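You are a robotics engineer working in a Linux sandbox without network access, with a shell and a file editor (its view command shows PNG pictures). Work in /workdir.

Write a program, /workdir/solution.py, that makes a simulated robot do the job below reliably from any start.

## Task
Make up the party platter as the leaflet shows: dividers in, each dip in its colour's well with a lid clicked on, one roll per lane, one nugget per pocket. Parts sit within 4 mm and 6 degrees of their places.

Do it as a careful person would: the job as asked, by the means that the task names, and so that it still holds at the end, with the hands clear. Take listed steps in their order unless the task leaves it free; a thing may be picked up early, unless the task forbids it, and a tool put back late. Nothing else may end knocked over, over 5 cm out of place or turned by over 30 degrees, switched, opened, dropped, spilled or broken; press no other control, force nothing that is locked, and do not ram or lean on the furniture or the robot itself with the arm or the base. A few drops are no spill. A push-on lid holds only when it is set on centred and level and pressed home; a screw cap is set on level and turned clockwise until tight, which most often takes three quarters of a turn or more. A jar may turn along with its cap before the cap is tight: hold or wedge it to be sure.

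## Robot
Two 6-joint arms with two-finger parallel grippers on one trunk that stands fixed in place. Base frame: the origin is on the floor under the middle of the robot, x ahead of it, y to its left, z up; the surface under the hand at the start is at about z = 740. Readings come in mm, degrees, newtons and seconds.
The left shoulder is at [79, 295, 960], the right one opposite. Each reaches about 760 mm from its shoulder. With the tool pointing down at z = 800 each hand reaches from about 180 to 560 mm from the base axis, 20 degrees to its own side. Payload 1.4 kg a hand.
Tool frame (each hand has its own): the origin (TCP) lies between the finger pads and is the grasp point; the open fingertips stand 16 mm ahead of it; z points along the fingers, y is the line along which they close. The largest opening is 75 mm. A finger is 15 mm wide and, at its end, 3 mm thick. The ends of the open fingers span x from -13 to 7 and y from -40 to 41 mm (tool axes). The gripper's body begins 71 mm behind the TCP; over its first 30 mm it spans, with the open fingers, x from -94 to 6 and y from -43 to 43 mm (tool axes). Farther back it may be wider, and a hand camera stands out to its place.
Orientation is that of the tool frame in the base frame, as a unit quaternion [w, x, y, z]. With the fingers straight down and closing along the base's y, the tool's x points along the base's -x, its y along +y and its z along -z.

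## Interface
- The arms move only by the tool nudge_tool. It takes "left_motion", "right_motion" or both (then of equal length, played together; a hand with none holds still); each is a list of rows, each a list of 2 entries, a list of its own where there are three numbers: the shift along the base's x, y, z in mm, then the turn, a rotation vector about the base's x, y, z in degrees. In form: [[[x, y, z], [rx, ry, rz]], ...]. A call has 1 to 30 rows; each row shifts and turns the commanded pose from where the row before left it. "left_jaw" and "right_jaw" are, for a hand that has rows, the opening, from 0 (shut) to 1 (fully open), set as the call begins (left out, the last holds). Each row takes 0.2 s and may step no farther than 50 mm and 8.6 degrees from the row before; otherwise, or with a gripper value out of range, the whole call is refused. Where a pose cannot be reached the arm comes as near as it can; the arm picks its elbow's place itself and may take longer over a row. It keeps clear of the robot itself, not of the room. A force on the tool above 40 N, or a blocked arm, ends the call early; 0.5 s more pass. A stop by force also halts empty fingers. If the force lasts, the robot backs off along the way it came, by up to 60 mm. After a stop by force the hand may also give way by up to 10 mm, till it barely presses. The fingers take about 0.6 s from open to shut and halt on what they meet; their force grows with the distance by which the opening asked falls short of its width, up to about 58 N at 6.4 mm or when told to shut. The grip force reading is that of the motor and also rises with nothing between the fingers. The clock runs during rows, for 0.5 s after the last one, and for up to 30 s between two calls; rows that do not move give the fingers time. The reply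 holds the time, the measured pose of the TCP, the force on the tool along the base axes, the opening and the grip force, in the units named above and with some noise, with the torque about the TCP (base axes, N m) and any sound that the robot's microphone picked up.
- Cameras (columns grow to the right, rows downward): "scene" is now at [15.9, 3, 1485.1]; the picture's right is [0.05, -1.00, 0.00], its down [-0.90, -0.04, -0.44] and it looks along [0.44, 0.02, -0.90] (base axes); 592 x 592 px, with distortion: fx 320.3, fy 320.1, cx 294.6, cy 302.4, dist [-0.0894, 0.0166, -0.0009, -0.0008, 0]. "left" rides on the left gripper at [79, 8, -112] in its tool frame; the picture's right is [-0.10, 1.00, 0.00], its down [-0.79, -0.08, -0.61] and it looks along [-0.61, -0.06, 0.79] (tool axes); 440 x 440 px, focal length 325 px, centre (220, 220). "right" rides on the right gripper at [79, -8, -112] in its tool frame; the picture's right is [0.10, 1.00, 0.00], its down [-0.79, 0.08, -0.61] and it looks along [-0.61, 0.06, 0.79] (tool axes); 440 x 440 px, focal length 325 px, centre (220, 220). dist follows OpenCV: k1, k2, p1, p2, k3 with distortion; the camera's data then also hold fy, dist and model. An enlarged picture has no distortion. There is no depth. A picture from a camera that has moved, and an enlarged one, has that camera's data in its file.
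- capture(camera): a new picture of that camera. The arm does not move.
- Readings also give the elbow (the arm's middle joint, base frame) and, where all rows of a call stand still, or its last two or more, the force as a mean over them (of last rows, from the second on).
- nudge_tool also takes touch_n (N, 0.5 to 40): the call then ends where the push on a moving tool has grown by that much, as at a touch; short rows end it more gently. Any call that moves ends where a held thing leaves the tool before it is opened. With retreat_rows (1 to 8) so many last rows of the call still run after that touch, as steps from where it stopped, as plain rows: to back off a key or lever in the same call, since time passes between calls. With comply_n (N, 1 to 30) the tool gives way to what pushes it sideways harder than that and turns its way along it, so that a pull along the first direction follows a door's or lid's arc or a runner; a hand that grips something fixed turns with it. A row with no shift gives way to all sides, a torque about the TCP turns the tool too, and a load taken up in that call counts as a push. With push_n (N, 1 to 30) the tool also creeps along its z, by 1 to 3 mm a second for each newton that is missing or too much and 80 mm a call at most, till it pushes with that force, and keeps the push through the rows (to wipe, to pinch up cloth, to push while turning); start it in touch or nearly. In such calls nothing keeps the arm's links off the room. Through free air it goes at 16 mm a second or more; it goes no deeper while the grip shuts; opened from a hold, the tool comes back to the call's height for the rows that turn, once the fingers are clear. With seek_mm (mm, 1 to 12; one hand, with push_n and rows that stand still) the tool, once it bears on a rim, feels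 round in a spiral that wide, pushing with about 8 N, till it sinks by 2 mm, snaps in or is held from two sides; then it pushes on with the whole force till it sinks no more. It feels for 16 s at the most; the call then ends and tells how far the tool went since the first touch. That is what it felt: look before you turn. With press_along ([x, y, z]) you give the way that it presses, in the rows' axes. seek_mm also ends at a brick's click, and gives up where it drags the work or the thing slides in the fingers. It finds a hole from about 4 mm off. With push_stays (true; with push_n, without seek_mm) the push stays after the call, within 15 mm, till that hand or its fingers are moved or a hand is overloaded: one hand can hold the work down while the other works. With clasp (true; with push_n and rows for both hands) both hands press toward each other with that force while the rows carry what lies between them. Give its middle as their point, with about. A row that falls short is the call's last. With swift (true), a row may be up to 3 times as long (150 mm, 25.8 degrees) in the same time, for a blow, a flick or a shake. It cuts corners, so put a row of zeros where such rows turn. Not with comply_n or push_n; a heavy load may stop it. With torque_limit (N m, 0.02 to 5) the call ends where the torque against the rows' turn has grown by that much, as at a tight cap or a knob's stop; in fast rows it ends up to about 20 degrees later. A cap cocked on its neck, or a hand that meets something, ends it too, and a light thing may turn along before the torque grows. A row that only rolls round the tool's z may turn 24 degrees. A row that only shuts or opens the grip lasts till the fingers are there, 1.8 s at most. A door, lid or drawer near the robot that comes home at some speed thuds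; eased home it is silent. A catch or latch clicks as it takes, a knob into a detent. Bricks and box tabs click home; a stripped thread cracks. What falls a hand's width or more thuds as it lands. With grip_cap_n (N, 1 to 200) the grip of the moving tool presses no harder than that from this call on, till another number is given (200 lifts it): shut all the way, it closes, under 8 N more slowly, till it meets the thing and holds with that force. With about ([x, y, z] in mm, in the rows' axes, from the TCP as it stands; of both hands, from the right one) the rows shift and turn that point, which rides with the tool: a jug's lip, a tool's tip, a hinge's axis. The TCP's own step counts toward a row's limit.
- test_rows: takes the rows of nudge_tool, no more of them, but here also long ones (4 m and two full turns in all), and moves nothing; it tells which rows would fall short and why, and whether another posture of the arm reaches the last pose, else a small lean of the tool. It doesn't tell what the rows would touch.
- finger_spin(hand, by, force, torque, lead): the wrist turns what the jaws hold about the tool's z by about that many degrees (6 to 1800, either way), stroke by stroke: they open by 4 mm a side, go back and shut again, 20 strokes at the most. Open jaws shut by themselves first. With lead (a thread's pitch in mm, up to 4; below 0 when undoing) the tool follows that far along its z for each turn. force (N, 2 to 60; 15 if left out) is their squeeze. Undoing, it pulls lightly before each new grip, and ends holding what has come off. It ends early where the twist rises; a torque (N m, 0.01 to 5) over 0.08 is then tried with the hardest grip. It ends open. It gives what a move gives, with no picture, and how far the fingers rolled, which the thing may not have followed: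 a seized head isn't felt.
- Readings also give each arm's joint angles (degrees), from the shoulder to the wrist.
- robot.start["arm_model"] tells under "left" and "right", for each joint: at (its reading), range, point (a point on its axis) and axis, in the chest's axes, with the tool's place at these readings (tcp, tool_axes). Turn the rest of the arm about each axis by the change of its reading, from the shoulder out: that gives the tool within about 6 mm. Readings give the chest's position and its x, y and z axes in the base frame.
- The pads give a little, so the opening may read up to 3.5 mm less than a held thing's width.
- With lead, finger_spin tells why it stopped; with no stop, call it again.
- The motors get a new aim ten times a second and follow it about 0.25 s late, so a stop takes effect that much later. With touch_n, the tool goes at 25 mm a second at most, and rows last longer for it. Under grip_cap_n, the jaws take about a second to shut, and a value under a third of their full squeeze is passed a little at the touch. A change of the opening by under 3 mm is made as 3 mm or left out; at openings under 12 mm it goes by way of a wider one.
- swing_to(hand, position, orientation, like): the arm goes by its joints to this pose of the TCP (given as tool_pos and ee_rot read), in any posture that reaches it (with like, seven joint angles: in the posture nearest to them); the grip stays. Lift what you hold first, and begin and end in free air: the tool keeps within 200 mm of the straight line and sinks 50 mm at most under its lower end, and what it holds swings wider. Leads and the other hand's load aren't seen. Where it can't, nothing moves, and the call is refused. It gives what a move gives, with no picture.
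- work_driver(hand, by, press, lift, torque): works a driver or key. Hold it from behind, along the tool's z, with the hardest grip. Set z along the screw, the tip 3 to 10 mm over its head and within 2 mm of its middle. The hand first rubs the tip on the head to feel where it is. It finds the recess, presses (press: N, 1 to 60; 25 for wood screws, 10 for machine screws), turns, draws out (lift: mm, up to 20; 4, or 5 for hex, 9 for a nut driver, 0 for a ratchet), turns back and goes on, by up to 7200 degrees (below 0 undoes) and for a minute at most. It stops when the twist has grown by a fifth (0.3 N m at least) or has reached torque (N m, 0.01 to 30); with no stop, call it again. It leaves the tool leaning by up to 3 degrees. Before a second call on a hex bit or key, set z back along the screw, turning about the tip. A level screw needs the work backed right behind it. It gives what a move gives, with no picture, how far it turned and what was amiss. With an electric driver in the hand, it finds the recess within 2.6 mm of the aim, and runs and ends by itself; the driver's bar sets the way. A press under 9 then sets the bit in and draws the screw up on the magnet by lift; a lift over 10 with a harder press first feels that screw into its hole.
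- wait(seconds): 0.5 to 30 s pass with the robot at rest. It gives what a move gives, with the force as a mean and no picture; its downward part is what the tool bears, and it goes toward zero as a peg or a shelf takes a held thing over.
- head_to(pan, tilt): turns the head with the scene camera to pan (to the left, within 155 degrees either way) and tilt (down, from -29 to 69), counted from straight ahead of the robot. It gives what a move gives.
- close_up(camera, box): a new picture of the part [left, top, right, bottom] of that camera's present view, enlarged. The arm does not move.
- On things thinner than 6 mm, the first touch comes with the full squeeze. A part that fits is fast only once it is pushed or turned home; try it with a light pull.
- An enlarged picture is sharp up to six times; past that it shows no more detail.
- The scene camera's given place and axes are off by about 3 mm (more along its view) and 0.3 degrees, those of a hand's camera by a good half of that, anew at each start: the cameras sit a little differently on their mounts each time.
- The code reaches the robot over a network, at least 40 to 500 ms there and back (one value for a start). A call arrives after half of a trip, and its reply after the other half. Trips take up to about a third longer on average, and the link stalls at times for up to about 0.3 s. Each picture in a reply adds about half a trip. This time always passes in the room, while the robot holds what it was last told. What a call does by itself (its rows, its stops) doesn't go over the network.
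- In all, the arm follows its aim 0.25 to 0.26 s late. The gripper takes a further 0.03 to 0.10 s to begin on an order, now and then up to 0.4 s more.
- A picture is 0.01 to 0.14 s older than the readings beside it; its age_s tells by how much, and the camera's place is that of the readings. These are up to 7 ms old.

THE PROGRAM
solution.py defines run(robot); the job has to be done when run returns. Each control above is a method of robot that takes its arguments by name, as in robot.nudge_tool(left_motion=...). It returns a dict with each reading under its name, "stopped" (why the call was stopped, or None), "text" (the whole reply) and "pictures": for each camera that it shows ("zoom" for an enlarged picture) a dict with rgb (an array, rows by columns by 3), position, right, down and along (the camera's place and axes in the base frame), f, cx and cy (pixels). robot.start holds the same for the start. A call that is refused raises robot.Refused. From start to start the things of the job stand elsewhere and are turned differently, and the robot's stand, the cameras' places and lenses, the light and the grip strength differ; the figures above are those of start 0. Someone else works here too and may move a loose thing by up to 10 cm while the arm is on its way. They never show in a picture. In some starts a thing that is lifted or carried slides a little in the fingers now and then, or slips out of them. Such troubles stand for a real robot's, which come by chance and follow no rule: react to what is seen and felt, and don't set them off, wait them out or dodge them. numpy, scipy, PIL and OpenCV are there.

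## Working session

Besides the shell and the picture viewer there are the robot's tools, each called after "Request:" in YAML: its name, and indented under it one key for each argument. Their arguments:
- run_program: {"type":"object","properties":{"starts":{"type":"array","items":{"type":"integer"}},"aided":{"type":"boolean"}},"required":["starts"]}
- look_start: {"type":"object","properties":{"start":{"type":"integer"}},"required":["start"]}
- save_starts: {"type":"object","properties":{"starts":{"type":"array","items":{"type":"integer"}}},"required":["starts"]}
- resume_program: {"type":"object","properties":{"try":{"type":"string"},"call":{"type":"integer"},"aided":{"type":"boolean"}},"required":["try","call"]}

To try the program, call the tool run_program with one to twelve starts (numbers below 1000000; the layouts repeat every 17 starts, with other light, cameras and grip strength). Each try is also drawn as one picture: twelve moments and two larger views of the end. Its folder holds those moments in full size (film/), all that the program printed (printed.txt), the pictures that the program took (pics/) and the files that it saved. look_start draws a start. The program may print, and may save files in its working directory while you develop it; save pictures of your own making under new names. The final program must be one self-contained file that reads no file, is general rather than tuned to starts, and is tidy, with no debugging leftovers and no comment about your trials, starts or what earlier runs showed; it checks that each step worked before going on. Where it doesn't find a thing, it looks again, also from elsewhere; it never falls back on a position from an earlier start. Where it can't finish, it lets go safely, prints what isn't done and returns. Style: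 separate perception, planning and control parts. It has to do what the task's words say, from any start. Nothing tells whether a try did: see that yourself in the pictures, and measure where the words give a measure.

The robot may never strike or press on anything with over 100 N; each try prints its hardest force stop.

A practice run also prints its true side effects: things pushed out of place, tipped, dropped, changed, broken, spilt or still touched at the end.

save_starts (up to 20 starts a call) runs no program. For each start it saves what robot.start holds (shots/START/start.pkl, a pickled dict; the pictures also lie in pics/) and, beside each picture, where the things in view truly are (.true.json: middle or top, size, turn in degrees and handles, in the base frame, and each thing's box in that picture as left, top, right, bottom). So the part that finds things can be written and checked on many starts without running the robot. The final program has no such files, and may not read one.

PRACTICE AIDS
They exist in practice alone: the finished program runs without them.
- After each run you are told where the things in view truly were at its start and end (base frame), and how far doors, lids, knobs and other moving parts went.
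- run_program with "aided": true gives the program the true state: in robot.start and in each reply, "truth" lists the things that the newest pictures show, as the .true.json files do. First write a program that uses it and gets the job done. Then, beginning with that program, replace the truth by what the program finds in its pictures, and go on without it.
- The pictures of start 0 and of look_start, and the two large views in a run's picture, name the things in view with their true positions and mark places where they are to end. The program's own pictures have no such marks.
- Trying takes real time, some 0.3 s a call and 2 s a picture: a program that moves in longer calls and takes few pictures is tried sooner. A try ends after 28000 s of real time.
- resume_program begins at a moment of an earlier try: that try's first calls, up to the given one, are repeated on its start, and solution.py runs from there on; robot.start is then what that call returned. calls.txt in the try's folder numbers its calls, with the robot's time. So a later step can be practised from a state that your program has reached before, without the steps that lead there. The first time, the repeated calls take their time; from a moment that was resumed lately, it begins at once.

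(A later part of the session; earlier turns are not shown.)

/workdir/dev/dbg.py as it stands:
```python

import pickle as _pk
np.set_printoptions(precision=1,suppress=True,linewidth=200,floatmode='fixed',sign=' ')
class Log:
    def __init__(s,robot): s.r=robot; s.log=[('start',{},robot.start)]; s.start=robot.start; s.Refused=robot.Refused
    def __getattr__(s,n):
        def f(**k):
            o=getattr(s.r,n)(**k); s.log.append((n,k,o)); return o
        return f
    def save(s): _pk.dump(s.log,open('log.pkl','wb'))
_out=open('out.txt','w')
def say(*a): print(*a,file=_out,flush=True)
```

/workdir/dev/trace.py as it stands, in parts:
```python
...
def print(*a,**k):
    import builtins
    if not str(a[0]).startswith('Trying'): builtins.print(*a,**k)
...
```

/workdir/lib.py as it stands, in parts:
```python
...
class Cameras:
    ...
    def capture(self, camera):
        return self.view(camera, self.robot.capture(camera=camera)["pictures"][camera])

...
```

```bash
cd /workdir; cat src/75_moves.py src/70_room.py
```

```text
# ======================================================================================
# Planning: grips and moves
# ======================================================================================

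class Grips:
    """The ways to hold a kind of part: tool poses in the part's frame, with a cost and a width each.

    The tool's axis passes through the part at a level above its middle and some way along it,
    and the fingertips reach a depth beyond that point. Fingers that lean by more than is safe tend to slip off.
    """

    def __init__(self, kind, levels, depths, yaws, tilts, leans=(0,), alongs=(0,), best_tilt=0, safe_lean=90):
        yaw, tilt, lean, along, level, depth = combinations(yaws, tilts, leans, alongs, levels, depths)
        R = pointing(yaw, tilt, lean)
        self.tools = frame(np.c_[along, 0 * along, level] + R[:, :, 2] * (depth - FINGER_TIP)[:, None], R)
        self.widths = np.ptp(R[:, :, 1] @ kind.hull.T, axis=1)
        skew = 0 if kind.round else abs(wrap(yaw, 180))
        self.costs = (((tilt - best_tilt) / 25) ** 2 + (lean / 11) ** 2 + (along / (0.35 * kind.half[0])) ** 2
                      + 3 * (1 - depth / depths[0]) ** 2 + level - levels[0]
                      + np.interp(skew, (0, 65, 90), (0, 9, 8)) + 10 * (abs(lean) > safe_lean))


class Rakes:
    """The ways to draw a part along: tool poses in its frame at which the shut fingers slant down over its edge."""
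    STANDOFF = 6.5

    def __init__(self, kind, yaws, leans=(40, 46, 51, 56), overlaps=range(22, 6, -3), pulls=(60, 36)):
        yaw, tilt, lean, side, overlap, pull = combinations(yaws, range(-45, 46, 15), leans, (-1, 1), overlaps, pulls)
        R = pointing(yaw, tilt, lean * side)
        back = R[:, :, 1] * side[:, None]
        way, edge = -unit(back * [1, 1, 0]), kind.hull[(back @ kind.hull.T).argmax(1)]
        touch = way * (way * edge).sum(1, keepdims=True) + UP * edge
        self.tools = frame(touch + back * self.STANDOFF + R[:, :, 2] * (overlap - FINGER_TIP)[:, None], R)
        self.pulls = way * pull[:, None]
        self.costs = (tilt / 30) ** 2 + abs(lean - leans[0]) / 16 + (overlaps[0] - overlap) / 3 + (pulls[0] - pull) / 10


ALL_ROUND = range(0, 360, 15)
RAKES = {ROLL: Rakes(ROLL, (0, 180)), NUGGET: Rakes(NUGGET, ALL_ROUND)}
LYING_CUP_GRIPS = Grips(CUP, (13,), (11, 8), (90, 270), range(-115, 126, 5))
UPTURNED_CUP_GRIPS = Grips(CUP, (0,), (11, 8), (90, 270), range(115, 246, 5), best_tilt=180)
ROLL_NUDGES = Rakes(ROLL, (0, 180), range(20, -36, -4), range(9, -6, -1), (26,))
GRIPS = {
    DIVIDER: Grips(DIVIDER, (9,), (10, 6), (0, 180), range(-20, 41, 5), alongs=range(-60, 61, 15), best_tilt=15),
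    CUP: Grips(CUP, (13,), (11, 8), ALL_ROUND, range(-20, 46, 5)),
    LID: Grips(LID, (1.5,), (4, 3, 2), ALL_ROUND, range(-20, 36, 5)),
    ROLL: Grips(ROLL, (0,), (7, 5, 3, 1), (0, 180), range(-30, 41, 10), range(-42, 43, 6), range(-30, 31, 15)),
    NUGGET: Grips(NUGGET, (0, 3), (7, 5, 3, 0, -3), ALL_ROUND, (*range(-30, 31, 10), 36, 42, 46, 49, 52),
                  (-20, -14, -7, 0, 7, 14, 20), safe_lean=10),
}

# Each: how much wider than the part the fingers open, the margins beside and under them, and what that costs.
PICK_OPENINGS = ((15, 4, 1.8, 0.0), (9, 2, 1.8, 0.7), (5.5, 1, 0.5, 2.5), (6, 1, -1, 8.0))
RELEASE_OPENINGS = ((9, 3, 2.2, 0.0), (5.5, 2, 2.2, 0.3), (5, 1, 1, 1.8))
STAYING_SHUT = ((0, 4, 3, 0.0), (0, 1, 1, 4.0))


def grips_for(kind, pose):
    if fallen(kind, pose):
        return UPTURNED_CUP_GRIPS if upturned(pose) else LYING_CUP_GRIPS
    return GRIPS[kind]


def like_turns(kind):
    """Turns after which a part fills the same spot."""
    return range(0, 360, 30 if kind.round else 180)


def pick_openings(kind):
    """The fingers shut step by step; on a soft part, a step is to end just after they have met it.

    They also meet it more gently after a longer run-up.
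    """
    if not kind.give:
        return PICK_OPENINGS
    return [(JAW_STEP * round(wider / JAW_STEP) + 0.6, margin, headroom, 1.8 * price)
            for wider, margin, headroom, price in PICK_OPENINGS]


@dataclass
class Move:
    """One pick and place, or one pull with shut fingers."""
    part: Part
    hand: str
    grip: np.ndarray           # the tool in the part's frame
    width: float               # of the part between the fingers; none for a pull
    pick_gap: float
    release_gap: float
    goal: np.ndarray           # where the part is let go
    cost: float
    place: Place = None        # none for a stop on the way
    dip: float = 0.0           # by how much the fingers sink during a pull

    def rate(self, model, room, pose, openings):
        (cost,), (gap,) = rate_grips(model, room, self.part.kind, pose, self.grip[None], np.array([self.width]), openings)
        return cost, gap

    def turn_round(self):
        """Leaves the hand's way as it is for a part that turns out to lie the other way round."""
        self.grip, self.goal = frame(R=rz(180)) @ self.grip, self.goal @ frame(R=rz(180))


def cheapest(moves):
    return min(filter(None, moves), key=lambda move: move.cost, default=None)


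def rate_grips(model, room, kind, pose, grips, widths, openings):
    """For some grips on a part at a pose: what it costs to use each, and how wide to open."""
    if not len(grips):
        return widths, widths
    tools, foot = pose @ grips, apply(pose, kind.hull)[..., 2].min()
    above = hovering(tools, foot)
    between = [shifted(tools, (above - tools)[:, :3, 3] * share) for share in (0.3, 0.6)]
    gap = widths.max() + 10 * widths.any()
    effort = strain(model, tools, gap)
    for stop in (above, *between):
        able = np.isfinite(effort)
        effort[able] = np.maximum(effort[able], strain(model, stop[able], gap))
    costs, gaps = np.full(len(tools), np.inf), np.zeros(len(tools))
    for width, (wider, margin, headroom, price) in itertools.product(np.unique(widths.round()), openings):
        left = np.flatnonzero(np.isfinite(effort) & np.isinf(costs) & (widths.round() == width))
        limits = (14, FULL_GAP) if wider else (0, 0)
        points = hand_points(width, np.clip(width + wider, *limits))
        for stop in (tools, *between):
            left = left[room.clearance(stop[left], points, margin) > headroom]
        costs[left], gaps[left] = effort[left] + price, np.clip(widths[left] + wider, *limits)
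    return costs, gaps


class Planner:
    """Chooses the next move toward filling some places."""
    EASY, AWKWARD, RELAY = 5.0, 8.0, 2.0
    TIERS = 0, 1, 2.5, 5, 8, 12, np.inf

    def __init__(self, table, setbacks=0):
        self.table, self.setbacks = table, setbacks
        self.models = {hand: table.calibration.arm(hand) for hand in SIDE}
        self.rooms, self.known_picks = {}, {}

    def room(self, part):
        if part not in self.rooms:
            self.rooms[part] = Room(self.table, without=part)
        return self.rooms[part]

    def varied(self, costs):
        """After setbacks, other ways get their turn."""
        return costs + np.random.default_rng(int(2 * self.setbacks)).random(len(costs)) * min(0.5 * self.setbacks, 4)

    def picks(self, part, pose, hand, tier):
        """The grips of one range of cost that take a part at a pose, with their costs and openings."""
        key = part, pose.tobytes(), hand, tier
        if key not in self.known_picks:
            grips = grips_for(part.kind, pose)
            own = self.varied(grips.costs)
            chosen = np.flatnonzero((own >= tier[0]) & (own < tier[1]))
            costs, gaps = rate_grips(self.models[hand], self.room(part), part.kind, pose,
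                                     grips.tools[chosen], grips.widths[chosen], pick_openings(part.kind))
            self.known_picks[key] = chosen, costs + own[chosen], gaps
        return self.known_picks[key]

    def direct(self, part, start, goal, limit=np.inf):
        """The best single move that takes a part from one pose to another for less than a limit."""
        kind, grips, room, best = part.kind, grips_for(part.kind, start), self.room(part), None
        for tier, (hand, model) in itertools.product(zip(self.TIERS, self.TIERS[1:]), self.models.items()):
            if tier[0] >= limit:
                break
            chosen, pick_costs, pick_gaps = self.picks(part, start, hand, tier)
            for turn, drop in itertools.product(like_turns(kind), (0, 1.5, 3) if kind.food else (0,)):
                able = np.flatnonzero(pick_costs < limit)
                end = shifted(turned(goal, turn), UP * drop)
                tools, widths = grips.tools[chosen[able]], grips.widths[chosen[able]]
                costs, gaps = rate_grips(model, room, kind, end, tools, widths, RELEASE_OPENINGS)
                costs += pick_costs[able] + 0.3 * drop + abs(wrap(heading(end) - heading(start))) / 200
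                if costs.min(initial=np.inf) < limit:
                    k, limit = costs.argmin(), costs.min()
                    best = Move(part, hand, tools[k], widths[k], pick_gaps[able[k]], gaps[k], end, limit)
        return best

    def stops(self, part):
        """Free, level spots on the boards where a part can be put down on its way, the handiest first."""
        table, kind, room = self.table, part.kind, self.room(part)
        x, y, yaw = combinations(range(250, 480, 25), range(-450, 460, 25), (0, 90))
        spots = frame(np.c_[x, y, 0 * x + TABLE + BOARD + kind.half[2]], table.platter[:3, :3] @ rz(yaw))
        under = apply(spots, surface(-kind.half * [1, 1, 0], kind.half * [1, 1, 0], 8))
        level = (room.height(under, 14) < TABLE + BOARD + 1) & (room.height(under, 0) > TABLE + BOARD - 1)
        spots = spots[level.all(1) & (np.linalg.norm(spots[:, :3, 3] - part.centre, axis=1) > 30)]
        order = np.linalg.norm(spots[:, :2, 3] - (330, np.sign(part.centre[1]) * 230), axis=1).argsort()
        return list(spots[order[:15:3]]) if kind is not DIVIDER else []

    def relay(self, part, place, limit):
        """The first of several moves that take a part to a place, with the cost of them all."""
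        table, goal, best = self.table, self.table.goal(place), None
        pockets = [table.goal(other) for other in table.places_of(part.kind)
                   if part.kind is NUGGET and other is not place and not table.blocker(other)]
        for stop in pockets + self.stops(part):
            first = self.direct(part, part.pose, stop, limit - self.RELAY)
            if first:
                second = self.direct(part, stop, goal, limit - self.RELAY - first.cost)
                first.cost += self.RELAY + (second.cost if second else 40 + norm(stop[:3, 3] - goal[:3, 3]) / 50)
                if first.cost < limit:
                    best, limit = first, first.cost
        return best

    def awkward(self, part):
        """Whether a part lies where no hand gets a sound grip on it."""
        tiers = [tier for tier in zip(self.TIERS, self.TIERS[1:]) if tier[0] < self.AWKWARD]
        return not any((self.picks(part, part.pose, hand, tier)[1] < self.AWKWARD).any() for tier in tiers for hand in SIDE)

    def pull(self, part, grips, pulls, own_costs, dip=0.0):
        """The best of some pulls on a part with shut fingers; those toward where the hands work well come first."""
        room, half, moves = self.room(part), part.kind.half, []
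        swept = apply(part.pose, surface(-half, half, 10)) + pulls[:, None] * np.linspace(0.25, 1, 4)[:, None, None, None]
        free = room.height(swept, 2).max((0, 2)) < self.table.ground(part.corners).max() + 2
        stages = [inverse(part.pose) @ shifted(part.pose @ grips, (pulls - UP * dip) * share) for share in (0, 0.35, 1)]
        for hand, model in self.models.items():
            handy = unit((shoulder(hand) + [300, 0, 0] - part.centre) * [1, 1, 0])
            costs = np.where(free, self.varied(own_costs) + 10 * (1 - unit(pulls) @ handy), np.inf)
            for tools in stages:
                able = np.isfinite(costs)
                costs[able] += rate_grips(model, room, part.kind, part.pose, tools[able], 0 * costs[able], STAYING_SHUT)[0]
            k = costs.argmin()
            if np.isfinite(costs[k]):
                moves.append(Move(part, hand, grips[k], 0, 0, 0, shifted(part.pose, pulls[k]), costs[k], dip=dip))
        return cheapest(moves)

    def rake(self, part):
        """A pull that draws a piece of food along."""
        rakes = RAKES[part.kind]
        return self.pull(part, rakes.tools, rakes.pulls @ part.pose[:3, :3].T * [1, 1, 0], rakes.costs)

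    def nudge(self, roll):
        """A short pull that draws a roll away from the edge of a board, and its raised flank down."""
        away = ROLL_NUDGES.pulls[:, 1] * self.table.board_beside(ROLL, roll.pose) < 0
        pulls = ROLL_NUDGES.pulls @ roll.pose[:3, :3].T * [1, 1, 0]
        return self.pull(roll, ROLL_NUDGES.tools[away], pulls[away], ROLL_NUDGES.costs[away], dip=9)

    def topple(self, part):
        """A pull that lays a nugget flat that stands on its edge."""
        way = unit(part.pose[:3, 2] * [-1, -1, 0])
        R = pointing(*combinations(ALL_ROUND, range(-30, 51, 10), (-20, 0, 20)))
        tools = frame(part.centre + 6 * UP - 22 * way - R[:, :, 2] * FINGER_TIP, R)
        costs = 20 * (1 + R[:, 2, 2]) + np.where(R[:, :, 2] @ way < -0.4, np.inf, 0)
        return self.pull(part, inverse(part.pose) @ tools, np.tile(26 * way, (len(R), 1)), costs)

    def aside(self, part, tip=0.0):
        """The best move that lays a part down on a free spot, tipped by some angle."""
        heights = np.array([UP, rx(tip)[2]]) @ part.kind.hull.T
        best, tipped = None, frame(UP * (heights[0].min() - heights[1].min()), rx(tip))
        for stop in self.stops(part):
            best = self.direct(part, part.pose, stop @ tipped, best.cost if best else np.inf) or best
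        return best

    def stand_up(self, cup):
        """A move that rights a fallen cup; let go at a slant, it rocks upright. Failing that, one that brings it nearer."""
        return cheapest(self.aside(cup, tip) for tip in (0, 17, 34)) or self.aside(cup, CUP_ON_SIDE)

    def turn_over(self, cup):
        """A move that lays an upturned cup on its side, taking it from whichever side there is room."""
        for _ in range(12):
            move = cheapest(self.aside(cup, tip) for tip in (CUP_ON_SIDE, 100, 115))
            if move:
                return move
            cup.pose = turned(cup.pose, 75)

    def fill(self, place):
        table, best = self.table, None
        blocker = table.blocker(place)
        if blocker and not table.suits(blocker, place):
            return self.aside(blocker)
        kept = [table.occupant(other) for other in table.places[:table.places.index(place)]]
        parts = [blocker] if blocker else [part for part in table.parts if table.suits(part, place) and part not in kept]
        for part in sorted(parts, key=table.settled):
            if not (best and table.settled(part) and best.cost < self.EASY):
                best = self.direct(part, part.pose, table.goal(place), best.cost if best else np.inf) or best
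        if best:
            best.place = place
        for part in parts if not best or best.cost > self.EASY else ():
            best = self.relay(part, place, best.cost if best else np.inf) or best
        for part in [best.part] if best else parts:
            if part.kind is NUGGET and slant(part.pose) > ON_EDGE:
                best = self.topple(part) or best
            elif fallen(part.kind, part.pose):
                best = (self.turn_over if upturned(part.pose) else self.stand_up)(part) or best
            elif table.board_beside(part.kind, part.pose):
                best = self.nudge(part) or self.aside(part) or best
            elif part.kind in RAKES and not table.on_platter(part.pose) and self.awkward(part):
                best = self.rake(part) or best
        return best

    def still_reachable(self, move, goal):
        """Whether a move's grip can put its part down at a pose."""
        return np.isfinite(move.rate(self.models[move.hand], self.room(move.part), goal, RELEASE_OPENINGS)[0])

    def refuge(self, move, held):
        """A free spot on which a part can be put down as it has come to lie in the hand."""
        move = replace(move, grip=inverse(held))
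        spots = (turned(stop, turn) for stop in self.stops(move.part) for turn in like_turns(move.part.kind))
        return next((spot for spot in spots if self.still_reachable(move, spot)), None)

    def still_possible(self, move):
        """Whether a move's grip suits its part as now seen; sets the opening anew."""
        openings = pick_openings(move.part.kind) if move.width else STAYING_SHUT
        cost, move.pick_gap = move.rate(self.models[move.hand], self.room(move.part), move.part.pose, openings)
        return np.isfinite(cost)

    def press(self, lid):
        """The hand and the tool pose that put shut fingertips on the middle of a lid."""
        R = pointing(*combinations(ALL_ROUND, range(-20, 36, 5)))
        lowest = np.c_[np.clip(-R[:, 2, 0] * 30, -4, 5), 0 * R[:, 2, 0], 0 * R[:, 2, 0] + FINGER_TIP]
        tools = frame(lid.centre + UP * LID.half[2] - (R @ lowest[..., None])[..., 0], R)
        costs = {hand: strain(model, tools, 0) + strain(model, hovering(tools, lid.centre[2]), 0) + 10 * (1 + R[:, 2, 2])
                 for hand, model in self.models.items()}
        hand = min(costs, key=lambda hand: costs[hand].min())
        return hand, tools[costs[hand].argmin()]

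    def next_move(self, places):
        return next(filter(None, map(self.fill, places)), None)


# ======================================================================================
# Planning: where a hand fits
# ======================================================================================

CARRY_HEIGHT = TABLE + 60      # above everything that lies on the table
HALF_TABLE = 640.0             # the hands stay within this much to either side of the middle between the boards


def finger_points(shut, opened):
    """Points on both fingers, from the pads at one opening to the backs at a wider one."""
    points = []
    for z in (16, 13, 9, 4, -2, -9, -17, -26, -38, -52, -66):
        back = np.interp(z, (-70, -25, 2, 14, 16), (-70, -42, -16, -7, -4))
        front = np.interp(z, (11, 16), (8, 5))
        thickness = np.interp(z, (-66, -53, -30, -5, 11, 16), (24, 22, 13, 4.6, 3, 2))
        xs = np.linspace(back, front, 5)
        points += [(x, side * y, z) for x in xs for side in (-1, 1) for y in (shut / 2 + 1, opened / 2 + thickness)]
    return np.array(points)


CAMERA_POINTS = np.vstack([lathe((15, -21), (26, -5), (24, 12)), [(0, 0, -26)]])[:, ::-1] * [-1, 1, 1] + [86, 0, -129]
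BODY_POINTS = np.vstack([surface((-98, -52, -104), (10, 52, -68), 14), CAMERA_POINTS,
                         lathe((38, -125), (55, -150), (75, -175), (70, -220)) - [WRIST_TO_TCP[0], 0, 0]])


def hand_points(shut, opened):
    return np.vstack([finger_points(shut, opened), BODY_POINTS])


def guarded_points(gap):
    """The edges of the boxes around a hand that the robot keeps clear of its own body."""
    boxes = [((-9, 7), gap / 2 + 3.3, (-20, 16)), ((-52, 6.5), gap / 2 + 13.8, (-51, -22)),
             ((-85, 6), gap / 2 + 24, (-68, -51)), ((-94, 6), 43, (-101, -71))]
    edges = [combinations(xs, (-y, y), np.linspace(*zs, 7)).T for xs, y, zs in boxes]
    return np.vstack(edges + [CAMERA_POINTS])


def strain(model, tools, gap):
    """How awkward some tool poses are for an arm; infinite where it cannot take them."""
    q = model.joints(tools)
    low, high = JOINT_LOW + np.maximum(-model.offsets - 1, 0), JOINT_HIGH - np.maximum(model.offsets - 1, 0)
    slack = np.nan_to_num(np.minimum(q - low, high - q), nan=-1)
    stretch = 6 * ramp(np.nan_to_num(q[..., 2]), 62, JOINT_LOW[2]) ** 2
    cost = np.where(slack.min(-1) > 0, (ramp(slack, 14, 0) ** 2).sum(-1) + stretch, np.inf)
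    near = np.isfinite(cost) & (tools[..., 0, 3] < PLATE_HIGH[0] + 200)
    points = apply(forward(model.hand, q[near]), guarded_points(gap))
    from_plate = np.linalg.norm(np.maximum(np.maximum(PLATE_LOW - points, points - PLATE_HIGH), 0), axis=-1)
    from_arm = np.linalg.norm((points - shoulder(model.hand))[..., :2], axis=-1) - 62
    room = np.minimum(from_plate, from_arm).min(-1, initial=np.inf)
    cost[near] += np.where(room > 8, ramp(room, 20, 8) ** 2, np.inf)
    return cost


class Room:
    """A map of how high things reach, in cells of one mm."""
    LOW, HIGH = np.array([60, -760]), np.array([1000, 760])

    def __init__(self, table, without=None):
        self.cells = np.full(self.HIGH - self.LOW, TABLE, np.float32)
        self.widened = {}
        for board in table.boards:
            self.add(apply(board, box((*-BOARD_HALF, 0), (*BOARD_HALF, BOARD))))
        middle = np.mean([board[1, 3] for board in table.boards])
        for side in (-1, 1):
            self.fence(middle + side * HALF_TABLE, side)
        for pair, clip in itertools.product(table.clips, CLIPS):
            self.add(apply(pair, clip))
        self.add_relief(table.platter, block([*PLATTER_HALF, 0]), platter_relief)
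        self.add_relief(table.leaflet, LEAFLET, lambda points: np.interp(points[..., 0], *LEAFLET[:3, ::2].T, 0, 0)
                        * (abs(points[..., 1]) < LEAFLET[:, 1].max()))
        for part in table.parts:
            if part is not without:
                self.add(part.corners)

    def window(self, points):
        low, high = (np.clip(v[:2], self.LOW, self.HIGH).astype(int) for v in (points.min(0) - 2, points.max(0) + 3))
        (a, b), (c, d) = low - self.LOW, high - self.LOW
        return self.cells[a:c, b:d], low, high

    def add(self, corners):
        cells, low, _ = self.window(corners)
        if cells.size:
            body = np.zeros(cells.shape, np.float32)
            outline = cv2.convexHull((corners[:, 1::-1] - low[::-1]).astype(np.float32))[:, 0]
            fill(body, outline, float(corners[:, 2].max()))
            np.maximum(cells, body, out=cells)

    def fence(self, y, side):
        """Bars everything to one side of a line."""
        self.cells[:, (np.arange(self.LOW[1], self.HIGH[1]) - y) * side > 0] = 2 * TABLE

    def add_relief(self, pose, corners, relief):
        cells, low, high = self.window(apply(pose, corners))
        points = apply(inverse(pose), ground_grid(low + 0.5, high, TABLE, 1))
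        np.maximum(cells, TABLE + relief(points).astype(np.float32), out=cells)

    def height(self, points, margin):
        """The highest thing within a margin of each point."""
        if margin not in self.widened:
            disc = cv2.getStructuringElement(cv2.MORPH_ELLIPSE if margin < 6 else cv2.MORPH_RECT, (2 * margin + 1,) * 2)
            self.widened[margin] = cv2.dilate(self.cells, disc)
        at = (np.clip(points[..., :2], self.LOW, self.HIGH - 1) - self.LOW).astype(int)
        return self.widened[margin][at[..., 0], at[..., 1]]

    def clearance(self, poses, points, margin):
        """How far a body stays above everything, at each of some poses."""
        points = apply(poses, points)
        return (points[..., 2] - self.height(points, margin)).min(-1)


def way_out(tool):
    """The line along which open fingers come and go: upward, clear of the plate, and along their pads."""
    closing = tool[..., :3, 1]
    wish = UP + [0.6, 0, 0] * ramp(apply(tool, [[0, 0, FINGER_TIP]])[..., 0] - PLATE_HIGH[0], 45, 20)
    return unit(wish - closing * (closing * wish).sum(-1, keepdims=True))


def hovering(tool, foot):
    """The pose on the way out at which a part's foot has risen to the carrying height."""
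    way = way_out(tool)
    return shifted(tool, way * np.maximum(CARRY_HEIGHT - foot, 30) / way[..., 2:])


def route(model, room, start, end, points, gap):
    """Joint angles that lead from one posture to another with the hand's points in free air.

    The way keeps well ahead of the plate. An arm that starts beyond its limits has a few steps to get back within them.
    """
    ends = model.true_pose(np.array([start, end]))
    count = int(max(norm(difference(*ends)[:3]) / 22, abs(end - start).max() / 5)) + 3
    t = np.linspace(0, 1, count)[:, None]
    direct = model.true_pose(start + (end - start) * t)
    lowest = apply(direct, points)[..., 2].min(1, keepdims=True)
    floor, bulge = min(lowest[0, 0], lowest[-1, 0]), np.minimum(1.4 * np.sin(np.pi * t), 1)
    inward = (shoulder(model.hand) + [290, 0, 0] - direct[:, :3, 3]) * [1, 1, 0]
    for rise, pull in ((0, 0), (0, 0.15), (35, 0), (35, 0.3), (90, 0), (90, 0.4), (90, 0.8), (160, 0.8)):
        tools = shifted(direct, UP * np.maximum(floor + rise * bulge - lowest, 0) + pull * bulge * inward)
        tools[1:-1, 0, 3] = np.maximum(tools[1:-1, 0, 3], PLATE_HIGH[0] + 60)
        able = np.isfinite(strain(model, tools[:-1], gap))
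        if able[1 if able[0] else 3:].all():
            clearance = room.clearance(tools, points, 12)
            if clearance.min() >= min(6, clearance[0], clearance[-1]):
                return model.joints(tools[1:])
    return None


def lookout(model, room, target, yaw, tilt=0.0, distance=280.0):
    """A tool pose, as near to the wish as may be, from which the hand's camera sees a point past the fingers."""
    turn, nod, lean, farther = combinations(range(-60, 61, 10), range(-40, 31, 10), (-20, 0, 20), (-0.25, 0, 0.25, 0.5))
    R = pointing(yaw + turn, tilt + nod, lean)
    ahead = model.mount[:3, 3] + np.outer(distance * (1 + farther), model.mount[:3, :3] @ [0, -0.17, 1])
    tools = frame(target - (R @ ahead[..., None])[..., 0], R)
    cost = (turn / 30) ** 2 + (nod / 25) ** 2 + (lean / 20) ** 2 + (farther / 0.25) ** 2 + 2 * strain(model, tools, FULL_GAP)
    points = hand_points(FULL_GAP, FULL_GAP)
    cost[(room.clearance(tools, points, 25) < 20) | (apply(tools, points)[..., 2].min(1) < CARRY_HEIGHT)] = np.inf
    return tools[cost.argmin()] if np.isfinite(cost.min()) else None
```

```bash
cd /workdir; cat > solution.py <<'E'
def run(robot):
    print(robot.start["text"][:1500])
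    robot.capture(camera="right"); robot.capture(camera="left"); robot.capture(camera="scene")
E
cat build.sh; cat dev/trace.py | head -80
```

```text
#!/bin/bash
# build.sh -> lib.py (all of src) ; build.sh dev/x.py -> solution.py = lib + dev/dbg.py + x ; build.sh final -> solution.py = lib
cd /workdir; cat src/*.py > lib.py
if [ "$1" = final ]; then cp lib.py solution.py; elif [ -n "$1" ]; then cat lib.py dev/dbg.py "$@" > solution.py; fi

# ---- development tracing
import time as _t, traceback as _tb
def _desc(m):
    R=m.grip[:3,:3]; lean=np.degrees(np.arcsin(R[2,1])); tilt=np.degrees(np.arctan2(-R[2,0],-R[2,2])); yaw=np.degrees(np.arctan2(-R[0,1],R[1,1]))
    return '%s %s(%d,%d)->(%d,%d)%s c%.1f y%d t%d l%d a%d g%d/%d/%d'%(m.hand[0],m.part.kind.name,*m.part.centre[:2],*m.goal[:2,3],'' if m.place else '*',m.cost,round(yaw),round(tilt),round(lean),m.grip[0,3]*(m.part.kind in(ROLL,DIVIDER)),m.width,m.pick_gap,m.release_gap)
def _wrap(cls,name,before=None,after=None):
    f=getattr(cls,name)
    def g(*a,**k):
        c=before(*a,**k) if before else None
        o=f(*a,**k)
        if after: after(o,c,*a,**k)
        return o
    setattr(cls,name,g)
_S={'lag':[],'fits':[],'n':0}
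def _n(): return '#%d'%(len(_S['log'].log)-1)
def _tr(part):
    L=_S['log'].log; tr=next((o['truth'] for _,_,o in L[::-1][:3] if o.get('truth')),None)
    if not tr: return ''
    c=[t for t in tr if part.kind.name in t['name'] and norm(np.array(t['centre'])-part.centre)<25]
    if not c: return ''
    t=min(c,key=lambda t:norm(np.array(t['centre'])-part.centre))
    return 'ERR %s yaw %.0f tilt %s'%(part.centre-t['centre'],0 if part.kind.round else wrap(heading(part.pose)-t['yaw']-90*(part.kind is DIVIDER),180),t['tilt'])
def _ap(o,c,s,m,*a): say('  seen',_n(),difference(m.part.pose,c),_S['fit'],_tr(m.part))
def _ab(s,m,*a): say(_n(),'t%d'%s.arms[m.hand].reply['t'],'MOVE',_desc(m)); return m.part.pose
_wrap(Hands,'approach',_ab,_ap)
_fp=fit_part
def fit_part(kind,views,expected,doubt,start=None,reach=5.0):
    f=_fp(kind,views,expected,doubt,start,reach); _S['lastfit']=(kind.name,f.matched,f.visible); return f
def _loc(o,c,s,part,views,reach=6,likely=None):
    if reach==9 or _S.get('want') is part: _S['fit']=(o.matched,o.visible)
_wrap(Table,'locate',None,_loc)
def _si(o,c,s,v): say('  sight',_n(),v.camera,o,_S['pf'],difference(v.pose,c)[:3]) if not o or _S.get('v') else None
_pf=fit_platter
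def fit_platter(*a,**k): f=_pf(*a,**k); _S['pf']=(f.matched,f.visible); return f
_wrap(Table,'sight',lambda s,v:v.pose,_si)
_wrap(Hands,'weigh_up_load',lambda s,p:s.load.held,lambda o,c,s,p:say('  held',_n(),difference(s.load.held,c),_S['lastfit'],'platter',_S.get('pf'),_tr(s.load.move.part)))
def _cd(s,*a): _S['cd']=len(_S['log'].log)
_wrap(Arm,'come_down',_cd,lambda o,c,s,goal,*a:say('  down',_n(),len(_S['log'].log)-_S['cd'],'miss',difference(s.pose,goal),'' if o else 'JAM'))
_wrap(Arm,'shut',None,lambda o,c,s,force:say('  shut',s.gap,s.reply[s.hand+'_finger_force']))
_wrap(Arm,'set_gap',None,lambda o,c,s,gap:say('  gap short',_n(),gap,s.gap) if abs(gap-s.gap)>2 else None)
_wrap(Hands,'clear_tips',lambda s,arm,*a:(arm.pose,_n()),lambda o,c,s,arm,*a:say('  tips up',_n(),difference(arm.pose,c[0])[:3]) if _n()!=c[1] else None)
def print(*a,**k):
    import builtins
    if not str(a[0]).startswith('Trying'): builtins.print(*a,**k)
_wrap(Arm,'push_down',lambda s,f,**k:s.pose,lambda o,c,s,f,**k:say('  push',f,s.reply.get('heard'),difference(s.pose,c),s.reply[s.hand+'_contact_force'],s.reply['stopped'] or '',s.reply['text'].split('head pan')[1][20:] if k else ''))
def _cp(o,c,s,m): say('  put',_n(),_S['fit'],difference(m.part.pose,s.table.goal(m.place) if m.place else m.goal)[:3],np.array(s.table.miss(m.part,m.place)) if m.place else '',_tr(m.part)); _S['want']=0
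_wrap(Hands,'check_put',lambda s,m:_S.update(want=m.part),_cp)
_wrap(Job,'recover',lambda s,e:say(_n(),'SETBACK',e,_S.get('fit')))
_wrap(Job,'survey',None,lambda o,c,s:say(_n(),'survey',[len(s.table.parts_of(k)) for k,_ in LEAFLET_STEPS]))
_wrap(Hands,'look_at',None,lambda o,c,s,arm,t,*a:say(_n(),'look',arm.hand,t,bool(o)) if not o or _S.get('ready') else None)
def _rd(o,c,s): _S['ready']=1; say('ready',[len(s.table.parts_of(k)) for k,_ in LEAFLET_STEPS],'platter',s.calibration.state[30:],'offsets',s.calibration.state[9:12],s.calibration.state[21:24])
_wrap(Job,'get_ready',None,_rd)
_wrap(Table,'review',None,lambda o,c,s,v,p:say('  gone',_n(),[(q.kind.name,q.centre) for q in o]) if o else None)
def _fo(o,c,s,path,speed,gap=None,rest=2): _S['lag'].append((s.hand,c[0],np.array(path),s.joints,c[1],s.lead,speed,len(_S['log'].log)-1))
_wrap(Arm,'follow',lambda s,*a,**k:(s.joints,s.lead),_fo)
def _se(o,c,s,*a,**k):
    x={k:v for k,v in s.reply.items() if k.split('_')[0].split()[0] not in('left','right','chest','head','t','text','truth','pictures') and v}
    if x: say('  reply',_n(),x)
_wrap(Arm,'send',None,_se)
def _cv(o,c,s,camera,picture): _S.setdefault('views',[]).append((len(_S['log'].log)-1,camera,s.table.calibration.state.copy(),s.table.calibration.covariance.copy(),[(p.kind.name,p.pose,p.hue) for p in s.table.parts],{h:a.reply for h,a in s.arms.items()}))
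_wrap(Cameras,'view',None,_cv)
def _rp(s):
    T=s.table; _S['world']=(T.boards,T.leaflet,T.clips,[p.hue for p in T.places])
    say('END',_n(),'t',s.arms['left'].reply['t'],[(pl.kind.name[0],*np.round(T.miss(T.occupant(pl),pl),1).tolist()) if T.occupant(pl) else None for pl in T.places]); say('platter',s.calibration.state[30:])
_wrap(Job,'report',_rp)
_wrap(Job,'__init__',None,lambda o,c,s,r:_S.update(job=s))
_run=run
def run(robot):
    robot=_S['log']=Log(robot); t0=_t.time()
    try: _run(robot)
    except Exception: say(_tb.format_exc()); print('CRASH',_tb.format_exc()[-600:])
    finally:
        T=_S['job'].table; say('real %.0f s'%(_t.time()-t0)); robot.save(); _pk.dump({'lag':_S['lag'],'views':_S.get('views'),'world':(T.boards,T.leaflet,T.clips,[p.hue for p in T.places])},open('dev.pkl','wb'))
```

Request:
resume_program:
  try: "065_start1024"
  call: 443

```text
start 1024: the program ran to its end; ended at 983 s after 3 calls; force stops 0; side effects: party is still touched; picture: runs/066_start1024/film.png
truly, at the start (base frame, mm): party platter middle [317.0, 20.0, 755.0], turned -88.0 degrees; platter divider middle [339.0, -377.0, 767.0], turned -89.0 degrees; platter divider middle [340.0, -423.0, 767.0], turned -89.0 degrees; golden spring roll middle [189.0, 436.0, 760.0], turned -85.0 degrees; golden spring roll middle [246.0, 444.0, 760.0], turned -90.0 degrees; golden spring roll middle [305.0, 440.0, 760.0], turned -87.0 degrees; golden spring roll middle [362.0, 448.0, 760.0], turned -91.0 degrees; golden spring roll middle [421.0, 443.0, 760.0], turned -86.0 degrees; golden spring roll middle [531.0, 478.0, 756.0], turned 137.0 degrees; golden nugget middle [193.0, 305.0, 759.0], turned -83.0 degrees; golden nugget middle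 [251.0, 315.0, 759.0], turned -94.0 degrees; golden nugget middle [309.0, 309.0, 759.0], turned 94.0 degrees; golden nugget middle [367.0, 319.0, 759.0], turned -85.0 degrees; golden nugget middle [425.0, 313.0, 759.0], turned 88.0 degrees; golden nugget middle [479.0, 354.0, 759.0], turned 97.0 degrees; chilli dip cup middle [327.0, -223.0, 764.0], turned -89.0 degrees
truly, at the end (base frame, mm): party platter middle [317.0, 20.0, 755.0], turned -88.0 degrees; platter divider middle [315.0, 62.0, 765.0], turned -88.0 degrees; platter divider middle [318.0, -22.0, 765.0], turned -88.0 degrees; golden spring roll middle [189.0, 436.0, 760.0], turned -85.0 degrees; golden spring roll middle [296.0, 134.0, 759.0], turned 92.0 degrees; golden spring roll middle [372.0, 126.0, 758.0], turned -87.0 degrees; golden spring roll middle [331.0, 125.0, 758.0], turned -88.0 degrees; golden spring roll middle [409.0, 129.0, 758.0], turned -88.0 degrees; golden spring roll middle [531.0, 478.0, 756.0], turned 137.0 degrees; golden nugget middle [193.0, 305.0, 759.0], turned -83.0 degrees; golden nugget middle [251.0, 315.0, 759.0], turned -94.0 degrees; golden nugget middle [309.0, 309.0, 759.0], turned 94.0 degrees; golden nugget middle [367.0, 319.0, 759.0], turned -85.0 degrees; golden nugget middle [425.0, 313.0, 759.0], turned 88.0 degrees; golden nugget middle [479.0, 354.0, 759.0], turned 97.0 degrees; chilli dip cup middle [239.0, 16.0, 762.0], turned -86.0 degrees
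t: 982.0
left_tool_pos: [268.6, 461.8, 1046.4]
left_ee_rot: [0.154, -0.323, 0.932, 0.055]
left_contact_force: [-0.2, -0.5, -0.4]
left_mean force: [-0.07, -0.65, -0.46]
left_ft_torque: [0.07, -0.04, -0.04]
left_finger_gap: 74.6
left_finger_force: 0.1
left_joint angles: [-37.6, -7.7, 0.0, 96.2, 72.6, 90.4, 0.6]
left_elbow: [47.9, 291.0, 1221.9]
right_tool_pos: [295.0, 111.9, 775.8]
right_ee_rot: [-0.179, 0.721, -0.669, 0.013]
right_contact_force: [-0.2, 0.9, 4.5]
right_mean force: [-0.78, 1.7, 4.7]
right_ft_torque: [-0.07, 0.09, 0.03]
right_finger_gap: 34.6
right_finger_force: 0.0
right_joint angles: [65.6, 47.1, 0.0, 87.3, 26.3, 97.8, -29.9]
right_elbow: [148.0, -105.8, 1140.0]
right joints allow a turn about the tool's z of: [150.0, -90.0]
chest position: [-0.2, -0.0, 960.0]
chest axes: [[1.0, 0.0, 0.0001], [0.0, 1.0, 0.0], [-0.0001, 0.0, 1.0]]
head pan, tilt: [5.7, 62.1]
```

Request:
resume_program:
  try: "065_start1024"
  call: 444

```text
start 1024: the program ran to its end; ended at 986 s after 3 calls; force stops 0; side effects: party roll1 broken; party roll1 is still touched; picture: runs/067_start1024/film.png
truly, at the start (base frame, mm): party platter middle [317.0, 20.0, 755.0], turned -88.0 degrees; platter divider middle [339.0, -377.0, 767.0], turned -89.0 degrees; platter divider middle [340.0, -423.0, 767.0], turned -89.0 degrees; golden spring roll middle [189.0, 436.0, 760.0], turned -85.0 degrees; golden spring roll middle [246.0, 444.0, 760.0], turned -90.0 degrees; golden spring roll middle [305.0, 440.0, 760.0], turned -87.0 degrees; golden spring roll middle [362.0, 448.0, 760.0], turned -91.0 degrees; golden spring roll middle [421.0, 443.0, 760.0], turned -86.0 degrees; golden spring roll middle [531.0, 478.0, 756.0], turned 137.0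 degrees; golden nugget middle [193.0, 305.0, 759.0], turned -83.0 degrees; golden nugget middle [251.0, 315.0, 759.0], turned -94.0 degrees; golden nugget middle [309.0, 309.0, 759.0], turned 94.0 degrees; golden nugget middle [367.0, 319.0, 759.0], turned -85.0 degrees; golden nugget middle [425.0, 313.0, 759.0], turned 88.0 degrees; golden nugget middle [479.0, 354.0, 759.0], turned 97.0 degrees; chilli dip cup middle [327.0, -223.0, 764.0], turned -89.0 degrees
truly, at the end (base frame, mm): party platter middle [317.0, 20.0, 755.0], turned -88.0 degrees; platter divider middle [315.0, 62.0, 765.0], turned -88.0 degrees; platter divider middle [318.0, -22.0, 765.0], turned -88.0 degrees; golden spring roll middle [189.0, 436.0, 760.0], turned -85.0 degrees; golden spring roll middle [297.0, 134.0, 759.0], turned 91.0 degrees; golden spring roll middle [372.0, 126.0, 758.0], turned -87.0 degrees; golden spring roll middle [331.0, 125.0, 758.0], turned -88.0 degrees; golden spring roll middle [409.0, 129.0, 758.0], turned -88.0 degrees; golden spring roll middle [531.0, 478.0, 756.0], turned 137.0 degrees; golden nugget middle [193.0, 305.0, 759.0], turned -83.0 degrees; golden nugget middle [251.0, 315.0, 759.0], turned -94.0 degrees; golden nugget middle [309.0, 309.0, 759.0], turned 94.0 degrees; golden nugget middle [367.0, 319.0, 759.0], turned -85.0 degrees; golden nugget middle [425.0, 313.0, 759.0], turned 88.0 degrees; golden nugget middle [479.0, 354.0, 759.0], turned 97.0 degrees; chilli dip cup middle [239.0, 16.0, 762.0], turned -86.0 degrees
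t: 985.6
left_tool_pos: [268.6, 461.8, 1046.5]
left_ee_rot: [0.154, -0.323, 0.932, 0.055]
left_contact_force: [-0.1, -0.4, -0.3]
left_mean force: [-0.06, -0.49, -0.52]
left_ft_torque: [0.07, -0.04, -0.04]
left_finger_gap: 74.6
left_finger_force: 0.1
left_joint angles: [-37.6, -7.7, 0.0, 96.2, 72.7, 90.4, 0.6]
left_elbow: [47.9, 291.0, 1221.9]
right_tool_pos: [298.4, 111.4, 770.4]
right_ee_rot: [-0.182, 0.718, -0.672, 0.014]
right_contact_force: [3.1, 7.6, 0.0]
right_mean force: [-0.24, 0.59, 1.21]
right_ft_torque: [-0.18, -0.06, -0.02]
right_finger_gap: 16.4
right_finger_force: 18.3
right_joint angles: [65.3, 47.8, 0.0, 87.6, 25.0, 98.0, -29.9]
right_elbow: [150.0, -103.8, 1137.0]
right joints allow a turn about the tool's z of: [150.0, -90.0]
chest position: [-0.1, -0.0, 960.0]
chest axes: [[1.0, 0.0, 0.0], [0.0, 1.0, 0.0], [0.0, 0.0, 1.0]]
head pan, tilt: [5.7, 62.1]
```

```bash
cd /workdir; cat src/30_parts.py; cat src/20_robot.py | head -60; cat > solution.py <<'E'
S=[[0,0,0],[0,0,0]]
def show(t,r): print(t,r['t'],r['right_tool_pos'],r['right_contact_force'],r['right_finger_gap'],r['right_finger_force'],r['stopped'])
def run(robot):
    show('start',robot.start)
    robot.capture(camera="right")
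    r=robot.nudge_tool(right_motion=[S]*9,right_jaw=0,grip_cap_n=1.6); show('shut',r)
    robot.capture(camera="right")
E
```

```text
# ======================================================================================
# The platter and its parts
# ======================================================================================

TABLE = 740.0
BOARD, BOARD_HALF = 8.0, np.array([172.5, 128.0])
BOARD_TOP = block([*BOARD_HALF, 0])[[0, 2, 6, 4]] + UP * BOARD
LEAFLET = np.array([(x, y, z) for y in (-210, 210) for x, z in ((0, 0), (150, 262), (190, 0))], float)

# The platter's frame lies on the table under its middle, with y toward the lanes.
PLATTER_HALF = np.array([125.1, 170.0])
FLOOR, RIB_TOP, RING_TOP, RIM_TOP = 6.0, 11.2, 16.4, 26.6
RING_INNER, RING_OUTER = 22.45, 33.95
WELLS = [(x, 0.0) for x in (78.0, 0.0, -78.0)]
SLOTS = [(0.0, 42.4), (0.0, -42.4)]
LANE_PITCH, RIB_SPAN = 39.45, (62.4, 149.1)
LANES = [(k * LANE_PITCH, 106.0) for k in (2.5, 1.5, 0.5, -0.5, -1.5, -2.5)]
POCKETS = [(x, y) for y in (-136.0, -78.0) for x in (78.0, 0.0, -78.0)]
POCKET_HALF = np.array([31.5, 24.5])


def platter_relief(points):
    """The platter's height at points of its own frame."""
    x, y = points[..., 0], points[..., 1]
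    rim = outside_box(points, PLATTER_HALF)
    low_walls = (abs(wrap(x, LANE_PITCH)) < 1.7) & (y > RIB_SPAN[0]) & (y < RIB_SPAN[1])
    high_walls = abs(abs(y) - SLOTS[0][1]) < 6
    for pocket in POCKETS:
        low_walls |= abs(outside_box(points[..., :2] - pocket, POCKET_HALF)) < 1.7
    for well in WELLS:
        high_walls |= abs(np.hypot(x - well[0], y - well[1]) - (RING_INNER + RING_OUTER) / 2) < 6
    return np.select([rim > 0, rim > -3.2, high_walls, low_walls], [0, RIM_TOP, RING_TOP, RIB_TOP], FLOOR)


@dataclass(frozen=True, eq=False)
class Kind:
    """A sort of part. Its frame lies in its middle, with x along its length and z up."""
    name: str
    count: int
    half: np.ndarray
    hull: np.ndarray
    sole: tuple                # half the length and half the width of what it stands on
    grip_force: float
    entry: float               # how high above its place it meets the place's walls
    near_enough: tuple         # how many mm and degrees from its place it may seem to be
    round: bool = False
    outline: np.ndarray = None     # of a piece of food
    give: float = 0.0          # by how much a soft one may be squeezed in the grip

    @property
    def food(self):
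        return self.outline is not None


def lathe(*rings, count=16):
    return np.vstack([circle(count) * radius + UP * z for radius, z in rings])


def roll_shape(*half_section):
    section = np.vstack([half_section, np.multiply(half_section, (-1, 1))])
    return np.vstack([np.c_[np.full(len(section), x), section * size]
                      for x, size in ((-49.8, 0.74), (-45.1, 1), (45.1, 1), (49.8, 0.74))])


# A roll as the fingers meet it, and as it is seen, with its flanks sagging.
ROLL_HULL = roll_shape((0, 11.4), (6.4, 10.7), (10.6, 8.5), (13.3, 5.1), (14.2, 0), (13.3, -5.1), (10.6, -8.5), (6.4, -10.7), (0, -11.4))
ROLL_OUTLINE = roll_shape((4, 10.4), (10.2, 6.7), (15, -1.5), (14.3, -7), (9, -11.4))

# A nugget as it is seen, crumbs and all.
NUGGET_OUTLINE = np.array([
    [4, 0, 11], [-5.5, 3.5, 11], [1, -7, 10.5], [6.5, 6, 9.5], [-13, -1.5, 11.5], [12, -5.5, 10], [-4.5, 11, 9.5],
    [15, 4, 7.5], [7.5, -13, 9], [6.5, 13, 6.5], [-14.5, -7.5, 9], [0.5, -17.5, 6.5], [16.5, 11.5, 4],
    [-20.5, 4, 4], [18.5, -16, 4.5], [-1, 19.5, 3.5], [-17.5, -15.5, 2], [7.5, -18.5, 3], [10.5, 17, 3],
    [25.5, -9, 3], [-9, 17.5, 2.5], [23, 12.5, -1], [-23.5, 3.5, -3], [6.5, 18.5, 2], [-22, -13, 0], [-24, 0, 1],
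    [23.5, -11, -7], [-5, 18, -3], [-15.5, -14.5, -10], [23, 9, -8], [5.5, -19, -2], [-22.5, -6.5, -9],
    [24, -10, -8.5], [-9.5, 16, -4.5], [-3.5, -16, -8.5], [21.5, 14.5, -7], [-23, 3, -9], [15, -16, -6],
    [-7.5, -12.5, -11.5], [-13, 3.5, -10], [3, 8, -10.5], [7, -1, -11], [-2.5, 2.5, -11]])
NUGGET_HULL = NUGGET_OUTLINE * [0.98, 0.93, 0.96]

DIVIDER = Kind("divider", 2, np.array([120, 2, 19.0]), block([120, 2, 19]), (120, 2), 45, 21, (3.8, 3))
CUP = Kind("dip", 3, np.array([25.5, 25.5, 16]), lathe((20, -16), (25.5, 16), count=32), (20, 20), 10, 10.5, (4, 8), round=True)
LID = Kind("lid", 3, np.array([28.7, 28.7, 4.4]), lathe((28.7, -4.4), (28.7, 4.4)), (28, 28), 10, 6, (2.6, 4), round=True)
ROLL = Kind("roll", 6, np.array([50.3, 14.3, 11.5]), ROLL_HULL, (47, 5), 1.6, 9, (3.0, 4.2), outline=ROLL_OUTLINE, give=4.0)
NUGGET = Kind("nugget", 6, np.array([24.3, 17.8, 11]), NUGGET_HULL, (15, 11), 6.5, 7, (2.5, 4.2), outline=NUGGET_OUTLINE)
SAUCE_RADIUS, SAUCE_LEVEL, CUP_LIP = 23.3, 11.0, (24.2, 25.6)
SAUCE = replace(CUP, outline=lathe((18.3, -15.7), (22.6, 11.5), count=60))     # as it shows through a cup's wall
ON_EDGE = 45.0                                     # a part that slants more than this lies on its edge or its side
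CUP_ON_SIDE = 80.0                                 # the slant of a cup that has fallen over
ROLL_LEAN = 28.0                                   # a roll beside a board may lean on it by this much, unseen
LID_INNER, LID_OVERLAP = 26.1, 6.0
DIVIDER_RIDGE = 119.4, 2.0, 16.5                   # where a divider's ends and its top edge show
CLIPS = [box((x - 13, -8, -19), (x + 13, 8, -6)) for x in (-81, 81)]     # in which a divider stands at first

LEAFLET_STEPS = [(DIVIDER, SLOTS), (CUP, WELLS), (LID, WELLS), (ROLL, LANES), (NUGGET, POCKETS)]


def fallen(kind, pose):
    return kind is CUP and slant(pose) > ON_EDGE


def upturned(pose):
    return slant(pose) > 180 - ON_EDGE


@dataclass(eq=False)
class Part:
    kind: Kind
    pose: np.ndarray
    hue: float = 0.0           # of a dip's sauce

    @property
    def centre(self):
        return self.pose[:3, 3]

    @property
    def corners(self):
        return apply(self.pose, self.kind.hull)


@dataclass(eq=False)
class Place:
    """Where the leaflet wants a part, in the platter's frame."""
    kind: Kind
    pose: np.ndarray
    hue: float = 0.0           # of a well's ring
    clicked: bool = False      # the lid at this place has gone home
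    balked: bool = False       # it has been pressed in vain
    tries: int = 0

    @classmethod
    def at(cls, kind, spot):
        foot = FLOOR + (2 * CUP.half[2] - LID_OVERLAP if kind is LID else 0)
        return cls(kind, frame((*spot, foot + kind.half[2]), rz(90 if kind is ROLL else 0)))


# ======================================================================================
# The robot's build
# ======================================================================================

SIDE = {"left": -1, "right": 1}
JOINT_LOW = np.array([-148.0, -88, 32, -87, 4, -116])
JOINT_HIGH = np.array([173.0, 118, 170, 87, 176, 116])
UPPER_ARM, FOREARM, WRIST_LINK = 264.0, np.array([-60.0, 0, 245]), 74.0
WRIST_TO_TCP = np.array([44.0, 0, 166.25])
FULL_GAP = 75.0
FINGER_TIP = 16.0
PAD_GIVE = 1.0
JAW_STEP = 3.0                 # the least by which the opening changes

# A finger as the hand's camera sees it; y counts outward from the pad.
FINGER_OUTLINE = np.array([[5.5, 0.6, 15.6], [8.8, 1.7, 11.3], [8.5, 4.4, -4.6], [8.3, 12.8, -29.7],
                           [9.4, 22, -53], [8.2, 24, -64.8], [-60, 3, -70], [-41.2, 2, -25.2],
                           [-15.5, 0.7, 2.4], [-6.8, 0.8, 14]])
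PLATE_LOW, PLATE_HIGH = np.array([-110.0, -430, 796]), np.array([160.0, 430, 857])   # the arms stand on it


def shoulder(hand):
    return np.array([60.0, -300.0 * SIDE[hand], 960.0])


def pointing(yaw=0.0, tilt=0.0, lean=0.0):
    """Fingers down, tilted away from the camera's side and leaning along the closing line."""
    return rz(yaw) @ rx(lean) @ ry(180 - tilt)


def camera_mount(hand):
    s = -SIDE[hand]
    axes = np.array([[-0.0975 * s, 0.9952, 0], [-0.7872, -0.077 * s, -0.6119], [-0.609, -0.0598 * s, 0.7909]])
    return frame([79, 7.7 * s, -112.5], rot(rotvec(axes.T)))


def chain(hand, q):
    """The joints' origins from the shoulder to the wrist, and the tool's pose."""
    s, q = SIDE[hand], np.moveaxis(q, -1, 0)
    R = rz(s * q[0])
    points = [shoulder(hand) + R @ [20, 0, 0]]
    for angle, link in zip(q[1:4], (UPPER_ARM * UP, FOREARM, WRIST_LINK * UP)):
        R = R @ ry(angle)
        points.append(points[-1] + R @ link)
    R = R @ rx(s * (q[4] - 90)) @ rz(s * q[5])
    return np.array(points), frame(points[-1] + R @ WRIST_TO_TCP, R)


def forward(hand, q):
    return chain(hand, q)[1]


def solve_joints(hand, T):
    """Joint angles for one tool pose or a stack of them; NaN where the arm is too short."""
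    s = SIDE[hand]
    R = T[..., :3, :3]
    w = T[..., :3, 3] - R @ WRIST_TO_TCP - shoulder(hand)
    azimuth = np.arctan2(w[..., 1], w[..., 0])
    c, n = np.cos(azimuth)[..., None], np.sin(azimuth)[..., None]
    ahead, across = c * R[..., 0, :] + n * R[..., 1, :], c * R[..., 1, :] - n * R[..., 0, :]
```

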